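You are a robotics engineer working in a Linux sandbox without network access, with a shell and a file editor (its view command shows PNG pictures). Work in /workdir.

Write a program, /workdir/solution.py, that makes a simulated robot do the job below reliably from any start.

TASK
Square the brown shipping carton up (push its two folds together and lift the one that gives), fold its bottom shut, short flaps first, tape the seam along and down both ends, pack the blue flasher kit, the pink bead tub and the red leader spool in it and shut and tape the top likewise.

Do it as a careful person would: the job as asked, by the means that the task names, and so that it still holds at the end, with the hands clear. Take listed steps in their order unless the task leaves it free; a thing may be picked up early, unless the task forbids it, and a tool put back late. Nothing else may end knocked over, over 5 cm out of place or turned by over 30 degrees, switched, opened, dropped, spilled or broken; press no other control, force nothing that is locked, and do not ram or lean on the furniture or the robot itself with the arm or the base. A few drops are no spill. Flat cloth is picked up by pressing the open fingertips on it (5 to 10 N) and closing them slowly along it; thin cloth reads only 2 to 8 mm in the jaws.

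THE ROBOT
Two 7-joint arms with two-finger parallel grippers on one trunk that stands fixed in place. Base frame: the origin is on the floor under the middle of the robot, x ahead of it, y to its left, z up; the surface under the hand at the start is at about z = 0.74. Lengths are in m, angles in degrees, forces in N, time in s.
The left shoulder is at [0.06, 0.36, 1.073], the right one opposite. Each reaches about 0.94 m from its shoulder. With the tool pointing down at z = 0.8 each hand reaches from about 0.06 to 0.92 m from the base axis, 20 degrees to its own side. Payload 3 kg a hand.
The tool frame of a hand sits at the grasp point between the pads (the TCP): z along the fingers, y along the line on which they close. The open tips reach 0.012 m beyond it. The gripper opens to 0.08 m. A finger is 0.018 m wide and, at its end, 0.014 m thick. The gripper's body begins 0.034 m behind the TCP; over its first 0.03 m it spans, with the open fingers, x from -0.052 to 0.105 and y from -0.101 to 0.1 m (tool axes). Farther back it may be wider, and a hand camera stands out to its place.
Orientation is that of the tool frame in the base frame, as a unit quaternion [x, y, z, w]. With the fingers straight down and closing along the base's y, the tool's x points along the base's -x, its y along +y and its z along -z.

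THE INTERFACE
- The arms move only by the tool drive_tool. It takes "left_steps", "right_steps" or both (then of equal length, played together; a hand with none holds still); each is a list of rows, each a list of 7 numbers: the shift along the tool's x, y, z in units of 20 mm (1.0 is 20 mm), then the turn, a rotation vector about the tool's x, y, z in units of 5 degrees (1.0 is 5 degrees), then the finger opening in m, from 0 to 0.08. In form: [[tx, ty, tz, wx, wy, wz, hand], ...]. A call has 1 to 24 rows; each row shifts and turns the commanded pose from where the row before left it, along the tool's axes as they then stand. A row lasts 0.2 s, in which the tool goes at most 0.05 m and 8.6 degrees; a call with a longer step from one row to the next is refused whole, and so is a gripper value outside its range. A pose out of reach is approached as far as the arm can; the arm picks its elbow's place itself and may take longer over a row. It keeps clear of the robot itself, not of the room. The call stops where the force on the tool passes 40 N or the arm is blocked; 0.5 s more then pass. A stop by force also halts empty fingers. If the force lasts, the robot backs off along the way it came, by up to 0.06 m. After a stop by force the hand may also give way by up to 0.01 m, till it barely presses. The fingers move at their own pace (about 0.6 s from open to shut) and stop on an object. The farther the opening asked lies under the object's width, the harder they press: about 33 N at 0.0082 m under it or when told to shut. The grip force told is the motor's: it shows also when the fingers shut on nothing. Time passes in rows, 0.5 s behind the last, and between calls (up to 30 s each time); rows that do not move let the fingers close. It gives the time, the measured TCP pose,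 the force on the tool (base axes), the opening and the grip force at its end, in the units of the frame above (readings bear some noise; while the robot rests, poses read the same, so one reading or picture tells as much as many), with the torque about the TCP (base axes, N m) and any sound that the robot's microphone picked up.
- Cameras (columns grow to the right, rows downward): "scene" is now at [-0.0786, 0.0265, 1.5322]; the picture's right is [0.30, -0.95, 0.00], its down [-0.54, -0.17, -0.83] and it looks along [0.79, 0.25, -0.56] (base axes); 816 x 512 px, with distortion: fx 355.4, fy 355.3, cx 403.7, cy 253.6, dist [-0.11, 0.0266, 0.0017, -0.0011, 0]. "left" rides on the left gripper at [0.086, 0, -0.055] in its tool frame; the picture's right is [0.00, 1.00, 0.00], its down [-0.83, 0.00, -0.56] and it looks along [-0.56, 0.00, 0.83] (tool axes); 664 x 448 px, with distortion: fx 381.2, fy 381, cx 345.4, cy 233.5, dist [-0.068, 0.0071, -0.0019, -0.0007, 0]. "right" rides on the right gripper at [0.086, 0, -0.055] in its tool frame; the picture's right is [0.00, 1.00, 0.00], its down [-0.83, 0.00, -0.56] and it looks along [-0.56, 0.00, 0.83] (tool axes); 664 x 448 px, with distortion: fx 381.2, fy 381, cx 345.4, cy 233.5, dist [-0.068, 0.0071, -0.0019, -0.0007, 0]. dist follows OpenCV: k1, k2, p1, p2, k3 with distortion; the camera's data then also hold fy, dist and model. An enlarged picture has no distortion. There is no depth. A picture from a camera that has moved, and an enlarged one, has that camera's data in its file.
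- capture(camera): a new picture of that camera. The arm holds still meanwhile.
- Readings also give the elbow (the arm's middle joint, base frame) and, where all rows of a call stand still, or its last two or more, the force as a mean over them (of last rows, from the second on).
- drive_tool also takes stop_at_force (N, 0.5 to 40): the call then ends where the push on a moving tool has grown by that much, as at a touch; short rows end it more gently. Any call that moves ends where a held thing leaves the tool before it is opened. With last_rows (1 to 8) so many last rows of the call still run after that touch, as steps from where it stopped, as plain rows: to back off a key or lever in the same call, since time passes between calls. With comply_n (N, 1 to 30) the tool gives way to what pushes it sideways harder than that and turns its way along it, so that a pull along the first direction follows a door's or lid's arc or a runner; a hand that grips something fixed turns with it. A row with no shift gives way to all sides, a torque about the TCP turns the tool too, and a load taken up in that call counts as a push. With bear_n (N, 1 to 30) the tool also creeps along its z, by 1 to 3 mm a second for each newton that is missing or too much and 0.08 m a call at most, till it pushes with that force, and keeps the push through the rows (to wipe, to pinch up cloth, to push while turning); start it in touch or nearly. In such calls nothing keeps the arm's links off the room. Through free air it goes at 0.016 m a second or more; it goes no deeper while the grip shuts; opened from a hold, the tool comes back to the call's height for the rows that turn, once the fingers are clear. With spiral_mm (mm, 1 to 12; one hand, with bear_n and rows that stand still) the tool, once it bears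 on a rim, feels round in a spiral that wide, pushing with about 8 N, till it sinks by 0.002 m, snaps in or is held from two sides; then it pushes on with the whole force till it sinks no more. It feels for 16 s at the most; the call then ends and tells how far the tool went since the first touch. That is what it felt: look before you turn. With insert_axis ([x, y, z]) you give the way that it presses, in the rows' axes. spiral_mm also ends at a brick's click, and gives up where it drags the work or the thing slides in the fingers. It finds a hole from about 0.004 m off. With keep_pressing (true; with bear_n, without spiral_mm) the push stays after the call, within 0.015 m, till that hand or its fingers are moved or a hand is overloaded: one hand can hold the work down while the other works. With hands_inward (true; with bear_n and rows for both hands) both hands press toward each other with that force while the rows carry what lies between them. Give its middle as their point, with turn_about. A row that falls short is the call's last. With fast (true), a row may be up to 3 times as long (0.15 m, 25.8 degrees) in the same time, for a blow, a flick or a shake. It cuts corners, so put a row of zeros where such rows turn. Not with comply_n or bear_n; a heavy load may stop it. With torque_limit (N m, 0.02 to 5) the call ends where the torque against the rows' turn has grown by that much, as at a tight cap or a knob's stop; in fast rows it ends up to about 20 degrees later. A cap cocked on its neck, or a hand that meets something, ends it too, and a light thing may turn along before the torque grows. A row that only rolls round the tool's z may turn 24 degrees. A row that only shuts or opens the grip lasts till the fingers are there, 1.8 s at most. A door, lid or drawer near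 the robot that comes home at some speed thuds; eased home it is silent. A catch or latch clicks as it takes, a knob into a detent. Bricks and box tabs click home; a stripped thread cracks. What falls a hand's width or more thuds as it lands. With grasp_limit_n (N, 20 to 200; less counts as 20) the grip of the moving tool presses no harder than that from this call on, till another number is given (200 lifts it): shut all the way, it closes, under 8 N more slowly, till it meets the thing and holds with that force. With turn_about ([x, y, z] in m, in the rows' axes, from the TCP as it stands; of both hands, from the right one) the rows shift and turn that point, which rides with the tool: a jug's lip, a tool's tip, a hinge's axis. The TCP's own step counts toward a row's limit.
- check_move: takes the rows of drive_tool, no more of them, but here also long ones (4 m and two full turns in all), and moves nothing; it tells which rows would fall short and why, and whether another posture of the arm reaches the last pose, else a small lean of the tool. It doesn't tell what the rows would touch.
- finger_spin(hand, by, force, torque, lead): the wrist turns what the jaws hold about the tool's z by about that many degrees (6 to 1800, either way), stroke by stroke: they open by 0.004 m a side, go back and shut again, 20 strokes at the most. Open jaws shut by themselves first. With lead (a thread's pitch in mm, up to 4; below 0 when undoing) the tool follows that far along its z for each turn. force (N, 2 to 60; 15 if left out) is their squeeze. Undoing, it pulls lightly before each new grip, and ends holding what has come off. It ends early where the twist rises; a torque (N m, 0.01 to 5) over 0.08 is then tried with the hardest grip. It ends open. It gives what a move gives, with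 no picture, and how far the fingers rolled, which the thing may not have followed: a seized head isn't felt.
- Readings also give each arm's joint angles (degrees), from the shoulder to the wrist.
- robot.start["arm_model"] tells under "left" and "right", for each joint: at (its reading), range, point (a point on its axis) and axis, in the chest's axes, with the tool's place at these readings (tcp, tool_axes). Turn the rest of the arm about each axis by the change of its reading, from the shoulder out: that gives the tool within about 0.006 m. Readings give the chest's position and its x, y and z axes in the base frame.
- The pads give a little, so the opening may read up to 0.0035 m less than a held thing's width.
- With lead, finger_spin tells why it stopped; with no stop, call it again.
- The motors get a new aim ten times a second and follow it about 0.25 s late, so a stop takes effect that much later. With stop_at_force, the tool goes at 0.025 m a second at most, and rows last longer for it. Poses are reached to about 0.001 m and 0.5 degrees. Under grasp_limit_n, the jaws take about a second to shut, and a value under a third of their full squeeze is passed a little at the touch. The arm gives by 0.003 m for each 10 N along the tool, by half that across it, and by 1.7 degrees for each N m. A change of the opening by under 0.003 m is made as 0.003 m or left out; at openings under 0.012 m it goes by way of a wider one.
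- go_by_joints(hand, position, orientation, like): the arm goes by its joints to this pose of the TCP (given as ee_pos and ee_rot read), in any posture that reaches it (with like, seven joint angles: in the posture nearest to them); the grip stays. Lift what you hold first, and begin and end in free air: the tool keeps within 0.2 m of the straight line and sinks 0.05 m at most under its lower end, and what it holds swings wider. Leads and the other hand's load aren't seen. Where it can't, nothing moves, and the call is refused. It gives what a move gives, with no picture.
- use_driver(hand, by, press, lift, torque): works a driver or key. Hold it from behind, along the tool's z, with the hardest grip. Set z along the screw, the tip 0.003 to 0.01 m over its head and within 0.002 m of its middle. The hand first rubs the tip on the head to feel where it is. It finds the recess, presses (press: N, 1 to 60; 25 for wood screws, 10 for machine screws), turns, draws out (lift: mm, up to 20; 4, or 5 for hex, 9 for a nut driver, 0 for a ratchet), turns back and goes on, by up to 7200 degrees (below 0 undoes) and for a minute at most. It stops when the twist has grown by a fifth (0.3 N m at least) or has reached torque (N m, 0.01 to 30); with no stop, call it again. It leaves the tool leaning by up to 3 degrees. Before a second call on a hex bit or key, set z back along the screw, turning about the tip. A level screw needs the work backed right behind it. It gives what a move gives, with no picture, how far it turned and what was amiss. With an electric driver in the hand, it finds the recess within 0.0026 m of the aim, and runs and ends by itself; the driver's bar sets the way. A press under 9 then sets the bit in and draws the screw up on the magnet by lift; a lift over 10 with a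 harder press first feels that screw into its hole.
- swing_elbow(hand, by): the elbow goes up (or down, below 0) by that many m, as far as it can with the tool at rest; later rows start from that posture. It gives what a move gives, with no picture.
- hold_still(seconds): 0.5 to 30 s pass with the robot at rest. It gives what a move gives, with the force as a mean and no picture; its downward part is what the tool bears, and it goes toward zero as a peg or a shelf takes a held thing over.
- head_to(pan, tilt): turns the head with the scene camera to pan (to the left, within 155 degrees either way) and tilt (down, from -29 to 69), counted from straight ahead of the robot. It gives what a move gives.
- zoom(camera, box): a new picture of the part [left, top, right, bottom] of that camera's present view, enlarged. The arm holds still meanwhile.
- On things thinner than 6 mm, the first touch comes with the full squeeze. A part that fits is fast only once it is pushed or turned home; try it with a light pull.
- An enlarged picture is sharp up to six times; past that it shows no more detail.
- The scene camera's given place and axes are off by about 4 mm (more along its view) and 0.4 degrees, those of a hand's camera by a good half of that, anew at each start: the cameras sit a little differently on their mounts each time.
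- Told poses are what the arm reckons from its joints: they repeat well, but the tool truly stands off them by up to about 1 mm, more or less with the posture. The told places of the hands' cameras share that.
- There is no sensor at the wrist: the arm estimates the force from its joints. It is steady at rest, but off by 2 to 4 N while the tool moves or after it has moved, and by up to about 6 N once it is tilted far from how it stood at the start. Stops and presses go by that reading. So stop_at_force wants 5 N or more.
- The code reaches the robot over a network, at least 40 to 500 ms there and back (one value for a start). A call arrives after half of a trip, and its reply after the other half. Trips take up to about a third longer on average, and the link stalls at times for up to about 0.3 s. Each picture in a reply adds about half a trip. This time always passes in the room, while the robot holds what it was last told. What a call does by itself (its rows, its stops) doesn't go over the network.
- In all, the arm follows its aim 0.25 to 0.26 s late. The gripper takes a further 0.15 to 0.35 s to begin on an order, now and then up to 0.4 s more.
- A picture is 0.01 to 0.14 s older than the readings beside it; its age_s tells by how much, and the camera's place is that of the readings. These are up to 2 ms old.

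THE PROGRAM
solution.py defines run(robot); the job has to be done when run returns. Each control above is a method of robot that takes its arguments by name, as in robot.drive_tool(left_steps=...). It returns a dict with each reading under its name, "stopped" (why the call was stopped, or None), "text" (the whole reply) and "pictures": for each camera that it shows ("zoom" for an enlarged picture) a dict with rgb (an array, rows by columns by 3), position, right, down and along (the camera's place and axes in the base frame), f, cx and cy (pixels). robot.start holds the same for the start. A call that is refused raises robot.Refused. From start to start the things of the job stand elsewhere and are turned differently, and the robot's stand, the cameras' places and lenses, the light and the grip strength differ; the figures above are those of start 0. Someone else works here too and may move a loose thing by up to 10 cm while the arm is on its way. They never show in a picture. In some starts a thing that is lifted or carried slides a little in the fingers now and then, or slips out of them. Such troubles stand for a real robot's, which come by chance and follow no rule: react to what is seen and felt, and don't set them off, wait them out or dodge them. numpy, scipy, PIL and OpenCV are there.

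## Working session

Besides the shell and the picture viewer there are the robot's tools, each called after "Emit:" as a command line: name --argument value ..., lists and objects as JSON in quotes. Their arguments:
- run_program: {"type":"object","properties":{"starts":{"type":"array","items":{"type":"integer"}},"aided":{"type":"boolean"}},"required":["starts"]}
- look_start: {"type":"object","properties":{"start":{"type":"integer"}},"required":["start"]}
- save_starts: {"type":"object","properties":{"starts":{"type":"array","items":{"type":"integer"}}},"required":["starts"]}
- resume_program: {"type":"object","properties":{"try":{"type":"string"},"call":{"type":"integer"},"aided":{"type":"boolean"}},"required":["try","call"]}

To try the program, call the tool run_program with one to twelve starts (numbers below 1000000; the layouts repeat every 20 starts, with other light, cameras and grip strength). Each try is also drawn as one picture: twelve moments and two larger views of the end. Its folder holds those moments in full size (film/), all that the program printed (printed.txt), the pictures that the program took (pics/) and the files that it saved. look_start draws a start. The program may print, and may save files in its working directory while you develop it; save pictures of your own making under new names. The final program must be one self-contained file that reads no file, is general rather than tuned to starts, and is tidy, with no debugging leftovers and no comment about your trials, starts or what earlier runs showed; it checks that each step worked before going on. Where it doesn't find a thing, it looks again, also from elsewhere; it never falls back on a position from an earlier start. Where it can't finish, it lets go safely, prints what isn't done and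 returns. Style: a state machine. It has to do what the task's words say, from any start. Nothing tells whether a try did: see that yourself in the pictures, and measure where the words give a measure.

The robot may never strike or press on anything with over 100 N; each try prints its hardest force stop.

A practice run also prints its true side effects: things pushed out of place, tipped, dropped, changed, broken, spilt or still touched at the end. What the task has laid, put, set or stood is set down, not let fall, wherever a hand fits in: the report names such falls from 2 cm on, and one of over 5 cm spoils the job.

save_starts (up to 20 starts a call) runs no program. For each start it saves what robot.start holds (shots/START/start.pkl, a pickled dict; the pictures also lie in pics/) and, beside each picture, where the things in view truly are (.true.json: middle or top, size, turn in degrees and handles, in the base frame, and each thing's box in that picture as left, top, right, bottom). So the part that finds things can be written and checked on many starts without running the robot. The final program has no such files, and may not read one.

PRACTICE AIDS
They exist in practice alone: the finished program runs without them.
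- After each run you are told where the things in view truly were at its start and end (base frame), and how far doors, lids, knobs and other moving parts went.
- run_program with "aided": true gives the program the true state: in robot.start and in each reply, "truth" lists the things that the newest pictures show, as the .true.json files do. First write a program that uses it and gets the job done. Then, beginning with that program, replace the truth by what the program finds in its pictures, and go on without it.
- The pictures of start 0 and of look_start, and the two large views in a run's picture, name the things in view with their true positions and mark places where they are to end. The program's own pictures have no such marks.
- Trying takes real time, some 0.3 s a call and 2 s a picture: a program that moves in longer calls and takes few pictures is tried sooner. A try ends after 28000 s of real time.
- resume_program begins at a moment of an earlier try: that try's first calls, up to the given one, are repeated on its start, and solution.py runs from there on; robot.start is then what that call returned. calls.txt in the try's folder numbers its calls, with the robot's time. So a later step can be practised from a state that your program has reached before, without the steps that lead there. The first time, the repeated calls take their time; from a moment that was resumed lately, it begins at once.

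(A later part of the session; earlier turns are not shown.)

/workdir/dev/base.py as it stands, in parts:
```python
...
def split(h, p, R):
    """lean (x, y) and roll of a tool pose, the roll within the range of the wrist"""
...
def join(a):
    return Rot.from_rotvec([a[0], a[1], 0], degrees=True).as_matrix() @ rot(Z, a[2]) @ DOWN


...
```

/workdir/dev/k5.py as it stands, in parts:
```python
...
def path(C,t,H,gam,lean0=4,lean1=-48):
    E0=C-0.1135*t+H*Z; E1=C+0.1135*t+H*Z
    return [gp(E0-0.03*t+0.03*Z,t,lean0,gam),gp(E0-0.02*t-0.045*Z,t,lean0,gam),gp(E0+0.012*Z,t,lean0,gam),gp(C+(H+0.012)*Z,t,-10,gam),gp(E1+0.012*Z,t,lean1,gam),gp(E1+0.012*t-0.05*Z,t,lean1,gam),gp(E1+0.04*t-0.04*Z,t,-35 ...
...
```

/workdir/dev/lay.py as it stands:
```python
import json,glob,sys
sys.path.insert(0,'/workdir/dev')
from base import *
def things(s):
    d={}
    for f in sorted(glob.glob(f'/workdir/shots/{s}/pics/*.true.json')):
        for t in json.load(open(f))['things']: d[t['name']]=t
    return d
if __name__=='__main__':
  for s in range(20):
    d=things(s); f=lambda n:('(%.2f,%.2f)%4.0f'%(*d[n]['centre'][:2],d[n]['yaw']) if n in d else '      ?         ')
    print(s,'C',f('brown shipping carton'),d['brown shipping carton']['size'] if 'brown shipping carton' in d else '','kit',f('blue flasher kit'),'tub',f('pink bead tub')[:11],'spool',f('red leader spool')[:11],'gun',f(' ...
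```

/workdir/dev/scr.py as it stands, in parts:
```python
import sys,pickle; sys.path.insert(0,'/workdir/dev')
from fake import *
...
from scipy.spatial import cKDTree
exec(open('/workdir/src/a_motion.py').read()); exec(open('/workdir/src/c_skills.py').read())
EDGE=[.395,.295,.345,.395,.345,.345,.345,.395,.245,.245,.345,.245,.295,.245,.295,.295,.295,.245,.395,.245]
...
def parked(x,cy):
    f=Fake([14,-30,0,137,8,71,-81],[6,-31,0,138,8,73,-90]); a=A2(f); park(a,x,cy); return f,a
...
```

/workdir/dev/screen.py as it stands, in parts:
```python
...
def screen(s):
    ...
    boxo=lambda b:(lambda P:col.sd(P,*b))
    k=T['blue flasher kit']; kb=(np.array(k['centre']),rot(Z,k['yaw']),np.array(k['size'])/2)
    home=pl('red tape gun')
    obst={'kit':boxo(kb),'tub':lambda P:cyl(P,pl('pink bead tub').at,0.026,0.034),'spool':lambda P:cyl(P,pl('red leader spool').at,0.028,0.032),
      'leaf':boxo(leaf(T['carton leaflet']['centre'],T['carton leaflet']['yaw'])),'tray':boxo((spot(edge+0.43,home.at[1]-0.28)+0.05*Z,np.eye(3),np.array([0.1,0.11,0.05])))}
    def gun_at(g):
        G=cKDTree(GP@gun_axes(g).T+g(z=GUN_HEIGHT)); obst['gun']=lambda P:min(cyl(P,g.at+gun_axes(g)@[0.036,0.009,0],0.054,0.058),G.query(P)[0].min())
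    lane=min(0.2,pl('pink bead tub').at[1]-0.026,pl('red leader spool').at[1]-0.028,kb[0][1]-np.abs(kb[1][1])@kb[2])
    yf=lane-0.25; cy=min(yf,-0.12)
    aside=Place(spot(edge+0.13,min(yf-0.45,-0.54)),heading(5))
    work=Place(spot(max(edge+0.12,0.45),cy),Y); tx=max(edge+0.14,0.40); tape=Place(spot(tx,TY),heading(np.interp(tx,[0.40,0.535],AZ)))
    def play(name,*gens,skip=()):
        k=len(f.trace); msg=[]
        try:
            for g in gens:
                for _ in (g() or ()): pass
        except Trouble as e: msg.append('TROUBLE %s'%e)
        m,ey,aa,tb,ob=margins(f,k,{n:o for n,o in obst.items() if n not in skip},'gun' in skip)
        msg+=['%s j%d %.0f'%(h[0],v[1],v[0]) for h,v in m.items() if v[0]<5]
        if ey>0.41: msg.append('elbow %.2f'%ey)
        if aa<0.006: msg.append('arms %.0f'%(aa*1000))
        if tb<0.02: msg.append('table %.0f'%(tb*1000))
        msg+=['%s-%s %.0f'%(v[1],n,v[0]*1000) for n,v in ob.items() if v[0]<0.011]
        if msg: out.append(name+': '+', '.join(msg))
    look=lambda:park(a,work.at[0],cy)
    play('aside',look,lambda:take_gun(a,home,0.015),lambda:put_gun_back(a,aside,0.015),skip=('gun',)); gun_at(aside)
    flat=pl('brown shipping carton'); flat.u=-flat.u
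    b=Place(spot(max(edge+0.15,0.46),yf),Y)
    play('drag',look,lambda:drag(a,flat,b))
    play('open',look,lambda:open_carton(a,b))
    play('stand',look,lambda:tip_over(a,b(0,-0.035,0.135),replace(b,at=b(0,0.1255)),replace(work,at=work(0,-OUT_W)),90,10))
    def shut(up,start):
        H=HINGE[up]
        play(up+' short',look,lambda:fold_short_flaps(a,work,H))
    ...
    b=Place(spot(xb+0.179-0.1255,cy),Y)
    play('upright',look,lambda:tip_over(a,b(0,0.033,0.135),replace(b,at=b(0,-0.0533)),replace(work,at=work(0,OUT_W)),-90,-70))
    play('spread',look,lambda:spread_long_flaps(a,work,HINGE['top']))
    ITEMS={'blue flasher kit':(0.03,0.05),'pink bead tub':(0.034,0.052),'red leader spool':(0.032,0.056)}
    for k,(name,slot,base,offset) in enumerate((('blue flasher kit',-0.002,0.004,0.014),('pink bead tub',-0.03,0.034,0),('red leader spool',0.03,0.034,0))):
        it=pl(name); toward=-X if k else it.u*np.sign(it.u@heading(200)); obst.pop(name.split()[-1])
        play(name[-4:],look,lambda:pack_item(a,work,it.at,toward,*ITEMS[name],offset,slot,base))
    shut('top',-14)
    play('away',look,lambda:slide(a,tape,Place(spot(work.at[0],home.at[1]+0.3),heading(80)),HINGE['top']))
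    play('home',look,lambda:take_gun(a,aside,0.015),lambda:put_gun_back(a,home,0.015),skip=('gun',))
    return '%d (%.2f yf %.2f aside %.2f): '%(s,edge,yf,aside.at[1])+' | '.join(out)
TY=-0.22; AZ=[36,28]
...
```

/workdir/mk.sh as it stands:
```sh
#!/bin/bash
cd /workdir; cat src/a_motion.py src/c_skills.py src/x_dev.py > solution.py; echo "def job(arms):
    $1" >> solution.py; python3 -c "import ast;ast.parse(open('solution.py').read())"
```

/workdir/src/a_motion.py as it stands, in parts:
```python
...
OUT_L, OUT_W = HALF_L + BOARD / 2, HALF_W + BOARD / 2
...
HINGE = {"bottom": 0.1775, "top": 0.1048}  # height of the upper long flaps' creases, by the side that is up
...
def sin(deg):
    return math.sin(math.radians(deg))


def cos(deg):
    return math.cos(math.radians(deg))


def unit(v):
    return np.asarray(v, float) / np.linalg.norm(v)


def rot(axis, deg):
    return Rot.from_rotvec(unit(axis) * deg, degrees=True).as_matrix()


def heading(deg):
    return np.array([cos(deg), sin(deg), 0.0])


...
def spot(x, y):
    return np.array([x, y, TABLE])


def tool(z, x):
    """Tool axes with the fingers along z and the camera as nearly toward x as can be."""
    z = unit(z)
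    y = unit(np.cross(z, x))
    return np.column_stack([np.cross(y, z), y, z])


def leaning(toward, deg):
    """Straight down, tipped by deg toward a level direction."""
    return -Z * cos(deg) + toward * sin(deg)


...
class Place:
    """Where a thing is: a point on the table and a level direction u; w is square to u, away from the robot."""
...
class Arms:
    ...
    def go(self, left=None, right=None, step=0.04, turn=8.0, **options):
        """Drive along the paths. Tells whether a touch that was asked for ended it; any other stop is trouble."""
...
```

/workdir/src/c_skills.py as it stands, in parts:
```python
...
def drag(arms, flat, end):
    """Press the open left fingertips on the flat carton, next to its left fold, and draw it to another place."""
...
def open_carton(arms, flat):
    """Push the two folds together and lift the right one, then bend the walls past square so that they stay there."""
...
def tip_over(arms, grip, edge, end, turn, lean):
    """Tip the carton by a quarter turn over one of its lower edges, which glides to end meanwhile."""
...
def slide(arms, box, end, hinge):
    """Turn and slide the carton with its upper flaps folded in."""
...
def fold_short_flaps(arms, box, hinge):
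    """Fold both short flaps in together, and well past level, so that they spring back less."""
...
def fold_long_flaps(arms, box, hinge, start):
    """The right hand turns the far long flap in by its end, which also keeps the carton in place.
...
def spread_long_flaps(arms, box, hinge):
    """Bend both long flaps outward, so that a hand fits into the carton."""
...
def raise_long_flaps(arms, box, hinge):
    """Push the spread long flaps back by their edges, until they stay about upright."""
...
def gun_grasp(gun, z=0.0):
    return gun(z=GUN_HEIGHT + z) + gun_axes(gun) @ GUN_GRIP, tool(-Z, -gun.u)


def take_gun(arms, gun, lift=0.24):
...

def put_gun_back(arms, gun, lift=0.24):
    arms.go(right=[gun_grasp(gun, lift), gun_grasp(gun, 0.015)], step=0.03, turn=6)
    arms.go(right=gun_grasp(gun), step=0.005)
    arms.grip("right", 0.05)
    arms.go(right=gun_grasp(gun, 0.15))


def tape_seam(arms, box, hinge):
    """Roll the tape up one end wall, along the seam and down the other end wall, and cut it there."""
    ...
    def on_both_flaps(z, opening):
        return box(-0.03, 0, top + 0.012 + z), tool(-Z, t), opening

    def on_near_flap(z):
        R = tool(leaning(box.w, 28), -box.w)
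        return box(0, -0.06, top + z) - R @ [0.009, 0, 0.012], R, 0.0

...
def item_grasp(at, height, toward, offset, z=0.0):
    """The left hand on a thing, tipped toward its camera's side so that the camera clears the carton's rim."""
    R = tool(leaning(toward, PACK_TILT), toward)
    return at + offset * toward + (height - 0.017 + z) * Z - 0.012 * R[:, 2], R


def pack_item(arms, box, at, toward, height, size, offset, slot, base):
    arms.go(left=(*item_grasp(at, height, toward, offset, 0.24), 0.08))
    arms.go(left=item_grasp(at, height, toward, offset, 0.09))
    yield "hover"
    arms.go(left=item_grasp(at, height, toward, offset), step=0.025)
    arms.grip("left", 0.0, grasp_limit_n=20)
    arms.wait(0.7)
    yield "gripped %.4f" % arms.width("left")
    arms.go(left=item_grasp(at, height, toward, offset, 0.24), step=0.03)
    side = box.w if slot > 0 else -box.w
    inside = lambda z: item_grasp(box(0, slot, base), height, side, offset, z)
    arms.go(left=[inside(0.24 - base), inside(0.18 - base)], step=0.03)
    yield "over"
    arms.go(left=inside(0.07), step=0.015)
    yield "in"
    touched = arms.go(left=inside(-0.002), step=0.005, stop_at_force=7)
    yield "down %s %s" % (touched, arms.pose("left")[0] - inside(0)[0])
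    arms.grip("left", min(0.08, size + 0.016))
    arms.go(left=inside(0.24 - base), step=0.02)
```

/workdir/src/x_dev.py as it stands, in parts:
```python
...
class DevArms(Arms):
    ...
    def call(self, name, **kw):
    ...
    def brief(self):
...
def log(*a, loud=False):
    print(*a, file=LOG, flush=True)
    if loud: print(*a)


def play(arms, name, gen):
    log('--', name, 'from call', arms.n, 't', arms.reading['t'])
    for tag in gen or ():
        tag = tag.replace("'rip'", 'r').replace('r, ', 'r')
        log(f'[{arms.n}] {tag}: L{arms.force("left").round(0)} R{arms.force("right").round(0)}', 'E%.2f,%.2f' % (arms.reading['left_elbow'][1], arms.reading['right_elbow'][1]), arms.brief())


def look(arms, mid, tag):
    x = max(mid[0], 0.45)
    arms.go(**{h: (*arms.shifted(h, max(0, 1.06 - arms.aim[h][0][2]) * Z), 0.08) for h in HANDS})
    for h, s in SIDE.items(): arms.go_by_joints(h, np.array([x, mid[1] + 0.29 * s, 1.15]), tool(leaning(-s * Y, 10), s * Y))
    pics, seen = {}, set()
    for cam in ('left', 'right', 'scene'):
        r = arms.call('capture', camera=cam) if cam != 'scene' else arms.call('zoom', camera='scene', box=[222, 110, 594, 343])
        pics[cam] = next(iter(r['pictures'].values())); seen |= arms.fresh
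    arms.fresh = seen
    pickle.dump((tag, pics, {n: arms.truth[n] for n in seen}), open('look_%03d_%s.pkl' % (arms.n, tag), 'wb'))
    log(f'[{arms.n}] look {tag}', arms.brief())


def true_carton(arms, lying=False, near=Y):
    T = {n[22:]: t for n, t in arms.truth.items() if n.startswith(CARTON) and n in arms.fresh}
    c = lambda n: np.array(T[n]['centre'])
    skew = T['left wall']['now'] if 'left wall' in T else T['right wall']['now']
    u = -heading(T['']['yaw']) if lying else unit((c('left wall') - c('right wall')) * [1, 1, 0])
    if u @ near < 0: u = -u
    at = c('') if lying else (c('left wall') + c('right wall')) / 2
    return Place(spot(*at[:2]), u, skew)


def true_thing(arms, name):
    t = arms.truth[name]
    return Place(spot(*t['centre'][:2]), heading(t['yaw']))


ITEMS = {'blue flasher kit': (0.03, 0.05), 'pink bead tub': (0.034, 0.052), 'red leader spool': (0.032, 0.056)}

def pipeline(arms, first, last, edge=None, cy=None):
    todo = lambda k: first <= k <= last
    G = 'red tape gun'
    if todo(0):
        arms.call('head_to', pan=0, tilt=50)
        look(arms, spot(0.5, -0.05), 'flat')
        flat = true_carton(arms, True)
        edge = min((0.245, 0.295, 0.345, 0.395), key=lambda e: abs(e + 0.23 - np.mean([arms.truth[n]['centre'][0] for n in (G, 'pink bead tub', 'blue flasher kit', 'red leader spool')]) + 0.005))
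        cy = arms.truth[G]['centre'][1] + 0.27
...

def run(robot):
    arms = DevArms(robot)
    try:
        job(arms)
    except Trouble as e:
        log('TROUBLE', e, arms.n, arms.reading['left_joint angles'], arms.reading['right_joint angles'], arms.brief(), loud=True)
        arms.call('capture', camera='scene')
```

```bash
cd /workdir; cat > /tmp/t6.py <<'E'
import sys; sys.path.insert(0,'/workdir/dev')
from scr import *
np.set_printoptions(precision=2,suppress=True,linewidth=200)
src=open('/workdir/src/c_skills.py').read()
for lat,ln,rl in ((0,28,0),(12,28,0),(-12,28,0),(12,24,-12),(12,24,12),(-12,24,12),(-12,24,-12)):
  exec(src.replace("R = tool(leaning(box.w, 28), -box.w)","R = tool(rot(box.w,%d)@leaning(box.w, %d), -box.w)"%(lat,ln)).replace("tool(-Z, t), opening","tool(-Z, rot(Z,%d)@t), opening"%rl))
  print(lat,ln,rl)
  for edge,tx,az in ((0.245,0.395,46),(0.295,0.435,40),(0.345,0.48,33),(0.395,0.525,26)):
    o=[]
    for H in HINGE.values():
      work=Place(spot(max(edge+0.12,0.45),-0.14),Y); tape=Place(spot(tx,-0.12),heading(az))
      f,a=parked(work.at[0],-0.14); gun=Place(spot(edge+0.13,-0.56),heading(5))
      try:
        list(take_gun(a,gun)); k=len(f.trace)
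        for t in tape_seam(a,tape,H):
            if t[:4] in('held','side'): o.append(f.q['left'][4:].round())
        o.append(f.q['left'][4:].round())
      except Trouble: o.append('TROUBLE')
    print('  ',*o)
E
python3 /tmp/t6.py
```

```text
0 28 0
   [-14.  45. 113.] [-59.   6.  62.] [ 1. 23. 13.] [-18.  37. 116.] [-96.   4.  97.] [-15.  12.  26.]
   [-12.  46. 103.] [-33.   1.  29.] [11. 23. -5.] [-16.  38. 105.] [-76. -10.  73.] [ 3. 11.  1.]
   [-10.  48.  91.] [  3.   2. -14.] [ 16.  24. -22.] [-12.  40.  92.] [-29.  -7.  13.] [ -2.  12. -10.]
   [-6. 50. 78.] [ 17.   7. -38.] [ 19.  28. -35.] [-7. 43. 79.] [-10.  -2. -19.] [  4.  17. -26.]
12 28 0
   [-14.  45. 113.] [-68.  20.  69.] [-22.  29.  30.] [-18.  37. 116.] [-89.  20.  89.] [-42.  22.  47.]
   [-12.  46. 103.] [-68.  14.  59.] [-20.  24.  17.] [-16.  38. 105.] [-92.  12.  82.] [-40.  17.  34.]
   [-10.  48.  91.] [-59.   6.  39.] [-13.  21.  -1.] [-12.  40.  92.] [-88.   0.  69.] [-30.  12.  14.]
   [-6. 50. 78.] [-28.   1.   0.] [ -3.  20. -20.] [-7. 43. 79.] [-44.  -8.  17.] [-20.  11.  -7.]
-12 28 0
   [-14.  45. 113.] [ 50.  -3. -30.] [25. 21. -5.] [-18.  37. 116.] [-24. -17.  32.] [-32.   9.  37.]
   [-12.  46. 103.] [ 51.   4. -42.] [ 33.  26. -22.] [-16.  38. 105.] [-10. -11.   5.] [-7. 10.  5.]
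   [-10.  48.  91.] [ 44.  11. -49.] [ 35.  32. -34.] [-12.  40.  92.] [  1.  -3. -19.] [ 13.  16. -22.]
   [-6. 50. 78.] [ 38.  19. -54.] [ 33.  38. -43.] [-7. 43. 79.] [ 13.   7. -40.] [ 22.  25. -39.]
12 24 -12
   [-13.  45. 101.] [-57.  22.  60.] [-19.  34.  27.] [-18.  37. 104.] [-77.  20.  78.] [-34.  26.  40.]
   [-12.  46.  91.] [-56.  17.  48.] [-18.  30.  15.] [-15.  38.  93.] [-77.  13.  68.] [-33.  22.  28.]
   [-10.  48.  79.] [-47.  11.  28.] [-13.  27.  -0.] [-12.  40.  80.] [-68.   5.  49.] [-26.  18.  11.]
   [-6. 50. 66.] [-27.   7.  -0.] [ -6.  26. -17.] [-7. 43. 67.] [-41.  -1.  14.] [-18.  17.  -8.]
12 24 12
   [ -5.  44. 119.] [-54.  20.  58.] [-26.  36.  32.] [ -5.  35. 119.] [-71.  15.  75.] [-37.  27.  42.]
   [-13.  46. 115.] [-56.  17.  48.] [-17.  30.  15.] [-16.  38. 117.] [-79.  15.  68.] [-32.  22.  28.]
   [-10.  48. 103.] [-48.  11.  29.] [-13.  27.  -1.] [-12.  40. 104.] [-71.   6.  51.] [-27.  18.  11.]
   [-6. 50. 90.] [-29.   8.   1.] [ -7.  26. -17.] [-7. 43. 91.] [-47.   0.  18.] [-20.  17.  -7.]
-12 24 12
   [ -5.  44. 119.] [ 41.   4. -21.] [16. 26.  2.] [ -5.  35. 119.] [ 19. -10.  -7.] [ 34.  17. -13.]
   [-13.  46. 115.] [ 36.   8. -29.] [ 30.  31. -19.] [-16.  38. 117.] [-13.  -4.   7.] [ 2. 16. -1.]
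   [-10.  48. 103.] [ 32.  15. -38.] [ 30.  36. -30.] [-12.  40. 104.] [ -2.   3. -15.] [ 14.  23. -22.]
   [-6. 50. 90.] [ 29.  23. -46.] [ 27.  42. -39.] [-7. 43. 91.] [  8.  12. -34.] [ 17.  30. -35.]
-12 24 -12
   [-13.  45. 101.] [ 33.   3. -15.] [25. 28. -5.] [-18.  37. 104.] [-16. -10.  23.] [-11.  13.  20.]
   [-12.  46.  91.] [ 37.   9. -30.] [ 29.  31. -18.] [-15.  38.  93.] [-3. -4. -1.] [ 18.  17. -13.]
   [-10.  48.  79.] [ 34.  15. -39.] [ 29.  36. -30.] [-12.  40.  80.] [  6.   3. -22.] [ 22.  24. -28.]
   [-6. 50. 66.] [ 30.  23. -47.] [ 27.  42. -39.] [-7. 43. 67.] [ 14.  12. -39.] [ 21.  31. -37.]
```

```bash
cd /workdir; python3 - <<'E'
s=open('src/c_skills.py').read()
s=s.replace("R = tool(leaning(box.w, 28), -box.w)","R = tool(rot(box.w, -12) @ leaning(box.w, 27), -box.w)").replace("tool(-Z, t), opening","tool(-Z, rot(Z, -10) @ t), opening")
s=s.replace('''def put_gun_back(arms, gun, lift=0.24):
    arms.go(right=[gun_grasp(gun, lift), gun_grasp(gun, 0.015)], step=0.03, turn=6)''','''def put_gun_back(arms, gun, lift=0.24, via=None):
    arms.go(right=[gun_grasp(via or gun, lift), gun_grasp(gun, 0.015)], step=0.03, turn=6)''')
open('src/c_skills.py','w').write(s)
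s=open('dev/screen.py').read()
s=s.replace("yf=lane-0.25; cy=min(yf,-0.12)","yf=cy=min(lane-0.28,-0.11)").replace("min(yf-0.45,-0.54)","yf-0.45")
s=s.replace("tx=max(edge+0.14,0.40); tape=Place(spot(tx,TY),heading(np.interp(tx,[0.40,0.535],AZ)))","tx=np.interp(edge,[0.245,0.395],[0.395,0.525]); tape=Place(spot(tx,-0.12),heading(np.interp(edge,[0.245,0.395],[46,26])))")
s=s.replace("put_gun_back(a,aside,0.015)","put_gun_back(a,aside,0.015,Place(spot(aside.at[0],home.at[1]-0.03),home.u))").replace("put_gun_back(a,home,0.015)","put_gun_back(a,home,0.015,Place(spot(aside.at[0],home.at[1]-0.03),home.u))")
s=s.replace("Place(spot(work.at[0],home.at[1]+0.3),heading(80))","Place(spot(tx+0.02,max(-0.11,home.at[1]+0.26)),heading(55))")
open('dev/screen.py','w').write(s)
E
time OMP_NUM_THREADS=1 python3 dev/screen.py
```

```text
0 (0.40 yf -0.18 aside -0.63): 
1 (0.29 yf -0.19 aside -0.64): open: r-gun 11
2 (0.34 yf -0.17 aside -0.62):  kit: l-leaf 4
3 (0.40 yf -0.12 aside -0.57): 
4 (0.34 yf -0.19 aside -0.64): 
5 (0.34 yf -0.13 aside -0.58): 
6 (0.34 yf -0.18 aside -0.63): 
7 (0.40 yf -0.11 aside -0.56): 
8 (0.24 yf -0.11 aside -0.56): aside: r j4 1 | away: elbow 0.41 | home: r j4 0
9 (0.24 yf -0.11 aside -0.56): aside: r j4 2 | home: r j4 0
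10 (0.34 yf -0.12 aside -0.57): 
11 (0.24 yf -0.11 aside -0.56): aside: r j4 1 | away: elbow 0.41 | home: r j4 0
12 (0.29 yf -0.17 aside -0.62): open: r-gun 11
13 (0.24 yf -0.15 aside -0.60): aside: r j4 2 | home: r j4 3
14 (0.29 yf -0.20 aside -0.65): open: r-gun 11
15 (0.29 yf -0.18 aside -0.63): open: r-gun 11 | upright: l-spool 4
16 (0.29 yf -0.11 aside -0.56): open: r-gun 11
17 (0.24 yf -0.11 aside -0.56): aside: r j4 1 | away: elbow 0.41 | home: r j4 0
18 (0.40 yf -0.21 aside -0.66):  tub: TROUBLE a pose is out of reach | pool: TROUBLE a pose is out of reach | top short: TROUBLE a pose is out of reach | raise: TROUBLE a pose is out of reach | top long: TROUBLE a pose is out of reach | top slide: TROUBLE a pose is out of reach | top tape: TROUBLE a pose is out of reach | away: TROUBLE a pose is out of reach | home: TROUBLE a pose is out of reach
19 (0.24 yf -0.11 aside -0.56): aside: r j4 1 | away: elbow 0.41 | home: r j4 0
real	1m9.377s
user	2m9.315s
sys	0m0.190s
```

```bash
cd /workdir; python3 - <<'E'
s=open('src/x_dev.py').read()
a=s.index('def pipeline'); b=s.index('def run(robot)')
s=s[:a]+'''def snap(arms, tag, cams):
    pics, seen = {}, set()
    for cam in cams:
        r = arms.call('capture', camera=cam) if cam != 'scene' else arms.call('zoom', camera='scene', box=ZOOM)
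        pics[cam] = next(iter(r['pictures'].values())); seen |= arms.fresh
    arms.fresh = seen
    pickle.dump((tag, pics, {n: arms.truth[n] for n in seen}, {k: v for k, v in arms.reading.items() if k not in ('pictures', 'truth')}), open('look_%03d_%s.pkl' % (arms.n, tag), 'wb'))
    log(f'[{arms.n}] look {tag}', arms.brief(), ' '.join('%s%s' % (n.split()[-1], arms.truth[n]['centre']) for n in (G, *ITEMS) if n in seen))


G = 'red tape gun'
ZOOM = [222, 110, 594, 343]


def watch(arms, name, gen, cams, tags=('hover',)):
    def g():
        for t in gen:
            yield t
            if t.split()[0] in tags: snap(arms, name + '_' + t.split()[0], cams)
    play(arms, name, g())


def pipeline(arms, first, last, edge=None, lane=None, home=None):
    todo = lambda k: first <= k <= last
    ALL = ('left', 'right', 'scene')
    if todo(0):
        arms.call('head_to', pan=0, tilt=50)
        look(arms, spot(0.5, -0.08), 'first')
        edge = min((0.245, 0.295, 0.345, 0.395), key=lambda e: abs(e + 0.23 - np.mean([arms.truth[n]['centre'][0] for n in (G, *ITEMS)]) + 0.005))
        lane = min(arms.truth[n]['centre'][1] - (0.028 if n[0] != 'b' else 0.06 * abs(sin(arms.truth[n]['yaw'])) + 0.025 * abs(cos(arms.truth[n]['yaw']))) for n in ITEMS)
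        home = true_thing(arms, G)
        log('edge', edge, 'lane', lane, 'home', home)
    yf = min(lane - 0.28, -0.11); cy = max(yf, np.interp(edge, [0.295, 0.395], [-0.22, -0.16]))
    aside = Place(spot(edge + 0.15, yf - 0.45), heading(-20)); via = Place(spot(edge + 0.16, home.at[1] - 0.09), heading(-5))
    work = Place(spot(max(edge + 0.12, 0.45), cy), Y)
    tape = Place(spot(np.interp(edge, [0.245, 0.395], [0.395, 0.525]), -0.12), heading(np.interp(edge, [0.245, 0.395], [46, 26])))
    def see(tag, **kw):
        look(arms, work.at, tag); return true_carton(arms, **kw)
    def take(lift):
        arms.go(right=(*gun_grasp(true_thing(arms, G), 0.14), 0.08)); snap(arms, 'gun_above', ('right', 'scene'))
        watch(arms, 'gun', take_gun(arms, true_thing(arms, G), lift), ('right',), ('lifted',))
    if todo(0):
        take(0.015); put_gun_back(arms, aside, 0.015, via)
        watch(arms, 'drag', drag(arms, see('flat', lying=True), Place(spot(max(edge + 0.15, 0.46), yf), Y)), ('left', 'scene'))
        watch(arms, 'open', open_carton(arms, see('dragged', lying=True)), ALL)
    if todo(1):
        b = see('lying', lying=True)
        watch(arms, 'stand', tip_over(arms, b(-0.135 * cos(b.skew) / sin(b.skew), -0.035, 0.135), replace(b, at=b(0, 0.1255)), replace(work, at=work(0, -OUT_W)), 90, 10), ALL)
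    def shut(k, up, start):
        H = HINGE[up]
        if todo(k): play(arms, 'short', fold_short_flaps(arms, see(up + '_open'), H))
        if todo(k + 1) and start: play(arms, 'raise', raise_long_flaps(arms, see('top_short_spread'), H))
        if todo(k + 1): play(arms, 'long', fold_long_flaps(arms, see(up + '_short'), H, start))
        if todo(k + 2): play(arms, 'slide', slide(arms, see(up + '_long'), tape, H))
        if todo(k + 4):
            b = see(up + '_roof'); take(0.24)
            watch(arms, 'tape', tape_seam(arms, b, H), ('right',), ('side', 'down')); snap(arms, 'gun_after', ('right',)); play(arms, 'back', put_gun_back(arms, aside))
        if todo(k + 5):
            play(arms, 'slide', slide(arms, see(up + '_taped'), replace(work, at=spot(work.at[0], max(cy, home.at[1] + 0.27))) if start else work, H))
    shut(2, 'bottom', 0)
    xb = max(edge + 0.05, 0.40)
    if todo(8):
        b = see('bottom_back')
        play(arms, 'lay', tip_over(arms, b(0, 0.055, 0.16), replace(b, at=b(0, -OUT_W)), Place(spot(xb + 0.179, cy), Y), -90, -78))
    if todo(9):
        b = see('lying_shut', lying=True)
        play(arms, 'upright', tip_over(arms, b(0, 0.033, 0.135), replace(b, at=b(0, -0.0533)), replace(work, at=work(0, OUT_W)), -90, -70))
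    if todo(10): play(arms, 'spread', spread_long_flaps(arms, see('top_empty'), HINGE['top']))
    for k, (name, slot, base, offset) in enumerate((('blue flasher kit', -0.002, 0.004, 0.014), ('pink bead tub', -0.03, 0.034, 0), ('red leader spool', 0.03, 0.034, 0))):
        if todo(11 + k):
            b = see('top_pack%d' % k)
            def pose():
                it = true_thing(arms, name); toward = it.u * np.sign(it.u @ heading(200))
                if k == 1:
                    d = true_thing(arms, 'red leader spool').at - it.at; toward = unit(d)
                return it.at, (-X if k == 2 else toward)
            at, toward = pose()
            arms.go(left=[(*item_grasp(at, 0.03, toward, 0, 0.24), 0.08), item_grasp(at, 0.03, toward, 0, 0.12)]); snap(arms, 'item%d_above' % k, ('left', 'scene'))
            watch(arms, name, pack_item(arms, b, *pose(), *ITEMS[name], offset, slot, base), ('left',), ('over',))
    shut(15, 'top', -14)
    if todo(21):
        see('top_back'); take(0.015); put_gun_back(arms, home, 0.015, via)
    look(arms, work.at, 'end')


'''+s[b:]
a=s.index("    pics, seen = {}, set()"); b=s.index('def true_carton')
s=s[:a]+"    snap(arms, tag, ('left', 'right', 'scene'))\n\n\n"+s[b:]
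open('src/x_dev.py','w').write(s)
s=open('src/c_skills.py').read()
s=s.replace('''    arms.go(left=(*item_grasp(at, height, toward, offset, 0.24), 0.08))
''','')
open('src/c_skills.py','w').write(s)
E
./mk.sh 'pipeline(arms,0,1)'
```

```text
(no output)
```

Emit:
run_program --starts '[17,4,18]' --aided true

```text
start 17: the program ran to its end; ended at 85 s after 55 calls; force stops 1, the hardest at 40 N; side effects: order box right is still touched; order box back is still touched; order box left is still touched; picture: runs/057_start17/film.png
truly, at the start (base frame, m): brown shipping carton middle [0.396, 0.057, 0.742], turned -85.0 degrees; blue flasher kit middle [0.603, 0.257, 0.755], turned 66.0 degrees; brown shipping carton inside top [0.351, 0.053, 0.818], turned -85.0 degrees; pink bead tub middle [0.501, 0.282, 0.757], turned -123.0 degrees; red leader spool middle [0.378, 0.29, 0.756], turned -84.0 degrees; brown shipping carton back top flap middle [0.498, -0.084, 0.751], turned to 0.0 degrees (shut 90.0, open 0.0); brown shipping carton front top flap middle [0.484, 0.065, 0.742], turned to 0.0 degrees (shut 90.0, open 0.0); brown shipping carton back wall middle [0.41, -0.093, 0.751], turned to 178.0 degrees (shut 90.0, open 0.0); brown shipping carton left top flap middle [0.477, 0.1, 0.748], turned to 0.0 degrees (shut 90.0, open 0.0); brown shipping carton left wall middle [0.393, 0.092, 0.748], turned to 2.0 degrees (shut 90.0, open 0.0); brown shipping carton back bottom flap middle [0.321, -0.101, 0.751], turned to 0.0 degrees (shut 90.0, open 0.0); carton leaflet middle [0.833, -0.017, 0.873], turned -74.0 degrees; red tape gun middle [0.491, -0.3, 0.769], turned 18.0 degrees; brown shipping carton front bottom flap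 middle [0.307, 0.048, 0.742], turned to 0.0 degrees (shut 90.0, open 0.0); brown shipping carton left bottom flap middle [0.308, 0.084, 0.748], turned to 0.0 degrees (shut 90.0, open 0.0)
truly, at the end (base frame, m): brown shipping carton middle [0.448, -0.098, 0.742], turned -95.0 degrees; blue flasher kit middle [0.603, 0.257, 0.755], turned 66.0 degrees; brown shipping carton inside top [0.404, -0.094, 0.818], turned -95.0 degrees; pink bead tub middle [0.501, 0.282, 0.757], turned -123.0 degrees; red leader spool middle [0.378, 0.29, 0.756], turned -84.0 degrees; brown shipping carton left wall middle [0.456, -0.001, 0.818], turned to 78.4 degrees (shut 90.0, open 0.0); brown shipping carton right wall middle [0.437, -0.224, 0.817], turned to 78.4 degrees (shut 90.0, open 0.0); brown shipping carton back wall middle [0.446, -0.128, 0.892], turned to 101.6 degrees (shut 90.0, open 0.0); brown shipping carton left top flap middle [0.541, -0.008, 0.818], turned to 0.0 degrees (shut 90.0, open 0.0); brown shipping carton left bottom flap middle [0.372, 0.006, 0.818], turned to 0.0 degrees (shut 90.0, open 0.0); brown shipping carton right bottom flap middle [0.353, -0.217, 0.817], turned to -0.0 degrees (shut 90.0, open 0.0); brown shipping carton right top flap middle [0.522, -0.231, 0.817], turned to -0.0 degrees (shut 90.0, open 0.0); brown shipping carton back bottom flap middle [0.357, -0.12, 0.892], turned to 0.0 degrees (shut 90.0, open 0.0); brown shipping carton back top flap middle [0.534, -0.135, 0.892], turned to 0.0 degrees (shut 90.0, open 0.0); brown shipping carton front top flap middle [0.537, -0.105, 0.742], turned to 0.0 degrees (shut 90.0, open 0.0); brown shipping carton front bottom flap middle [0.36, -0.09, 0.742], turned to 0.0 degrees (shut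 90.0, open 0.0)
truly, parts that move: brown shipping carton back top flap turns from 90 (shut) to 0 (open) degrees: 0 at the start, 0 to 0 on the way, 0 at the end; brown shipping carton front top flap turns from 90 (shut) to 0 (open) degrees: 0 at the start, 0 to 0 on the way, 0 at the end; brown shipping carton back wall turns from 90 (shut) to 0 (open) degrees: 178 at the start, 101.6 to 178 on the way, 101.6 at the end; brown shipping carton left top flap turns from 90 (shut) to 0 (open) degrees: 0 at the start, 0 to 0 on the way, 0 at the end; brown shipping carton left wall turns from 90 (shut) to 0 (open) degrees: 2 at the start, 2 to 78.4 on the way, 78.4 at the end; brown shipping carton back bottom flap turns from 90 (shut) to 0 (open) degrees: 0 at the start, 0 to 0 on the way, 0 at the end; brown shipping carton front bottom flap turns from 90 (shut) to 0 (open) degrees: 0 at the start, 0 to 0 on the way, 0 at the end; brown shipping carton left bottom flap turns from 90 (shut) to 0 (open) degrees: 0 at the start, 0 to 0 on the way, 0 at the end
TROUBLE stopped in row 8 (right hand): the force on the tool passed its limit at 40 N (the readings are from after the stop); the commanded pose is now the measured one 54 [-18.1, 47.6, 45.9, 138.4, -5.1, -2.2, -74.7] [-0.2, -9.1, 17.6, 157.3, 49.6, 32.0, -20.2] C[0.448, -0.098, 0.742] y-95 t0 lw=78

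start 4: the program ran to its end; ended at 75 s after 49 calls; force stops 1, the hardest at 45 N; side effects: order box right is still touched; order box left is still touched; picture: runs/057_start4/film.png
truly, at the start (base frame, m): brown shipping carton middle [0.562, -0.054, 0.742], turned -78.0 degrees; blue flasher kit middle [0.695, 0.237, 0.755], turned 104.0 degrees; brown shipping carton inside top [0.518, -0.064, 0.818], turned -78.0 degrees; pink bead tub middle [0.572, 0.16, 0.757], turned -53.0 degrees; red leader spool middle [0.474, 0.116, 0.756], turned -86.0 degrees; brown shipping carton back wall middle [0.594, -0.201, 0.751], turned to 178.0 degrees (shut 90.0, open 0.0); brown shipping carton back bottom flap middle [0.507, -0.22, 0.751], turned to 0.0 degrees (shut 90.0, open 0.0); brown shipping carton back top flap middle [0.681, -0.182, 0.751], turned to 0.0 degrees (shut 90.0, open 0.0); red tape gun middle [0.576, -0.41, 0.769], turned 23.0 degrees; brown shipping carton front bottom flap middle [0.475, -0.073, 0.742], turned to 0.0 degrees (shut 90.0, open 0.0); brown shipping carton left wall middle [0.554, -0.02, 0.748], turned to 2.0 degrees (shut 90.0, open 0.0); brown shipping carton left bottom flap middle [0.471, -0.038, 0.748], turned to 0.0 degrees (shut 90.0, open 0.0); brown shipping carton front top flap middle [0.649, -0.035, 0.742], turned to 0.0 degrees (shut 90.0, open 0.0); brown shipping carton left top flap middle [0.637, -0.002, 0.748], turned to 0.0 degrees (shut 90.0, open 0.0); carton leaflet middle [0.884, -0.062, 0.873], turned -87.0 degrees
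truly, at the end (base frame, m): brown shipping carton middle [0.519, -0.166, 0.774], turned -75.0 degrees; blue flasher kit middle [0.695, 0.237, 0.755], turned 104.0 degrees; brown shipping carton inside top [0.47, -0.155, 0.848], turned -75.0 degrees; pink bead tub middle [0.572, 0.16, 0.757], turned -53.0 degrees; red leader spool middle [0.474, 0.116, 0.756], turned -86.0 degrees; brown shipping carton left wall middle [0.51, -0.131, 0.77], turned to 2.0 degrees (shut 90.0, open 0.0); brown shipping carton right wall middle [0.563, -0.336, 0.832], turned to 2.0 degrees (shut 90.0, open 0.0); brown shipping carton left top flap middle [0.592, -0.11, 0.77], turned to 0.0 degrees (shut 90.0, open 0.0); brown shipping carton left bottom flap middle [0.427, -0.153, 0.77], turned to 0.0 degrees (shut 90.0, open 0.0); brown shipping carton right top flap middle [0.645, -0.315, 0.832], turned to -0.0 degrees (shut 90.0, open 0.0); brown shipping carton back wall middle [0.554, -0.302, 0.828], turned to 178.0 degrees (shut 90.0, open 0.0); brown shipping carton right bottom flap middle [0.481, -0.357, 0.832], turned to -0.0 degrees (shut 90.0, open 0.0); brown shipping carton front top flap middle [0.604, -0.143, 0.774], turned to 0.0 degrees (shut 90.0, open 0.0); brown shipping carton front bottom flap middle [0.433, -0.188, 0.774], turned to 0.0 degrees (shut 90.0, open 0.0); brown shipping carton back top flap middle [0.64, -0.279, 0.828], turned to 0.0 degrees (shut 90.0, open 0.0); brown shipping carton back bottom flap middle [0.468, -0.324, 0.828], turned to 0.0 degrees (shut 90.0, open 0.0)
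truly, parts that move: brown shipping carton back wall turns from 90 (shut) to 0 (open) degrees: 178 at the start, 178 to 178 on the way, 178 at the end; brown shipping carton back bottom flap turns from 90 (shut) to 0 (open) degrees: 0 at the start, 0 to 0 on the way, 0 at the end; brown shipping carton back top flap turns from 90 (shut) to 0 (open) degrees: 0 at the start, 0 to 0 on the way, 0 at the end; brown shipping carton front bottom flap turns from 90 (shut) to 0 (open) degrees: 0 at the start, 0 to 0 on the way, 0 at the end; brown shipping carton left wall turns from 90 (shut) to 0 (open) degrees: 2 at the start, 2 to 2 on the way, 2 at the end; brown shipping carton left bottom flap turns from 90 (shut) to 0 (open) degrees: 0 at the start, 0 to 0 on the way, 0 at the end; brown shipping carton front top flap turns from 90 (shut) to 0 (open) degrees: 0 at the start, 0 to 0 on the way, 0 at the end; brown shipping carton left top flap turns from 90 (shut) to 0 (open) degrees: 0 at the start, 0 to 0 on the way, 0 at the end
TROUBLE stopped in row 22 (right hand): the force on the tool passed its limit at 45 N (the readings are from after the stop); the commanded pose is now the measured one 48 [42.2, 38.8, 1.4, 115.9, 1.3, 23.2, -33.1] [-4.4, 16.1, -1.2, 132.4, -0.5, 31.2, -109.7] C[0.519, -0.165, 0.774] y-75 t17

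start 18: the program ran to its end; ended at 143 s after 83 calls; force stops 0; side effects: none; picture: runs/057_start18/film.png
truly, at the start (base frame, m): brown shipping carton middle [0.574, -0.055, 0.742], turned -93.0 degrees; blue flasher kit middle [0.713, 0.132, 0.755], turned -114.0 degrees; brown shipping carton inside top [0.529, -0.053, 0.818], turned -93.0 degrees; pink bead tub middle [0.615, 0.137, 0.757], turned -87.0 degrees; red leader spool middle [0.495, 0.177, 0.756], turned -108.0 degrees; brown shipping carton back bottom flap middle [0.477, -0.2, 0.751], turned to 0.0 degrees (shut 90.0, open 0.0); brown shipping carton back wall middle [0.566, -0.205, 0.751], turned to 178.0 degrees (shut 90.0, open 0.0); brown shipping carton back top flap middle [0.654, -0.21, 0.751], turned to 0.0 degrees (shut 90.0, open 0.0); brown shipping carton front bottom flap middle [0.485, -0.051, 0.742], turned to 0.0 degrees (shut 90.0, open 0.0); brown shipping carton left bottom flap middle [0.491, -0.016, 0.748], turned to 0.0 degrees (shut 90.0, open 0.0); brown shipping carton left wall middle [0.576, -0.02, 0.748], turned to 2.0 degrees (shut 90.0, open 0.0); red tape gun middle [0.584, -0.41, 0.769], turned 2.0 degrees; brown shipping carton front top flap middle [0.662, -0.06, 0.742], turned to 0.0 degrees (shut 90.0, open 0.0); brown shipping carton left top flap middle [0.66, -0.025, 0.748], turned to 0.0 degrees (shut 90.0, open 0.0)
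truly, at the end (base frame, m): brown shipping carton middle [0.511, -0.118, 0.742], turned -84.0 degrees; blue flasher kit middle [0.713, 0.132, 0.755], turned -114.0 degrees; brown shipping carton inside top [0.466, -0.123, 0.818], turned -84.0 degrees; pink bead tub middle [0.615, 0.137, 0.757], turned -87.0 degrees; red leader spool middle [0.495, 0.177, 0.756], turned -108.0 degrees; brown shipping carton back bottom flap middle [0.437, -0.268, 0.797], turned to 0.0 degrees (shut 90.0, open 0.0); brown shipping carton left wall middle [0.507, -0.078, 0.771], turned to 19.9 degrees (shut 90.0, open 0.0); brown shipping carton right bottom flap middle [0.445, -0.307, 0.767], turned to -0.0 degrees (shut 90.0, open 0.0); brown shipping carton back wall middle [0.525, -0.259, 0.797], turned to 160.1 degrees (shut 90.0, open 0.0); brown shipping carton left bottom flap middle [0.422, -0.087, 0.771], turned to 0.1 degrees (shut 90.0, open 0.0); brown shipping carton right wall middle [0.529, -0.299, 0.768], turned to 19.9 degrees (shut 90.0, open 0.0); red tape gun middle [0.496, -0.664, 0.769], turned -20.0 degrees; brown shipping carton left top flap middle [0.591, -0.07, 0.771], turned to 0.0 degrees (shut 90.0, open 0.0); brown shipping carton back top flap middle [0.613, -0.25, 0.797], turned to 0.1 degrees (shut 90.0, open 0.0)
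truly, parts that move: brown shipping carton back bottom flap turns from 90 (shut) to 0 (open) degrees: 0 at the start, 0 to 0 on the way, 0 at the end; brown shipping carton back wall turns from 90 (shut) to 0 (open) degrees: 178 at the start, 93.9 to 178 on the way, 160.1 at the end; brown shipping carton back top flap turns from 90 (shut) to 0 (open) degrees: 0 at the start, 0 to 0.1 on the way, 0.1 at the end; brown shipping carton front bottom flap turns from 90 (shut) to 0 (open) degrees: 0 at the start, 0 to 0.2 on the way, 0.2 at the end; brown shipping carton left bottom flap turns from 90 (shut) to 0 (open) degrees: 0 at the start, 0 to 0.1 on the way, 0.1 at the end; brown shipping carton left wall turns from 90 (shut) to 0 (open) degrees: 2 at the start, 2 to 86.1 on the way, 19.9 at the end; brown shipping carton front top flap turns from 90 (shut) to 0 (open) degrees: 0 at the start, 0 to 0 on the way, 0 at the end; brown shipping carton left top flap turns from 90 (shut) to 0 (open) degrees: 0 at the start, 0 to 0 on the way, 0 at the end
```

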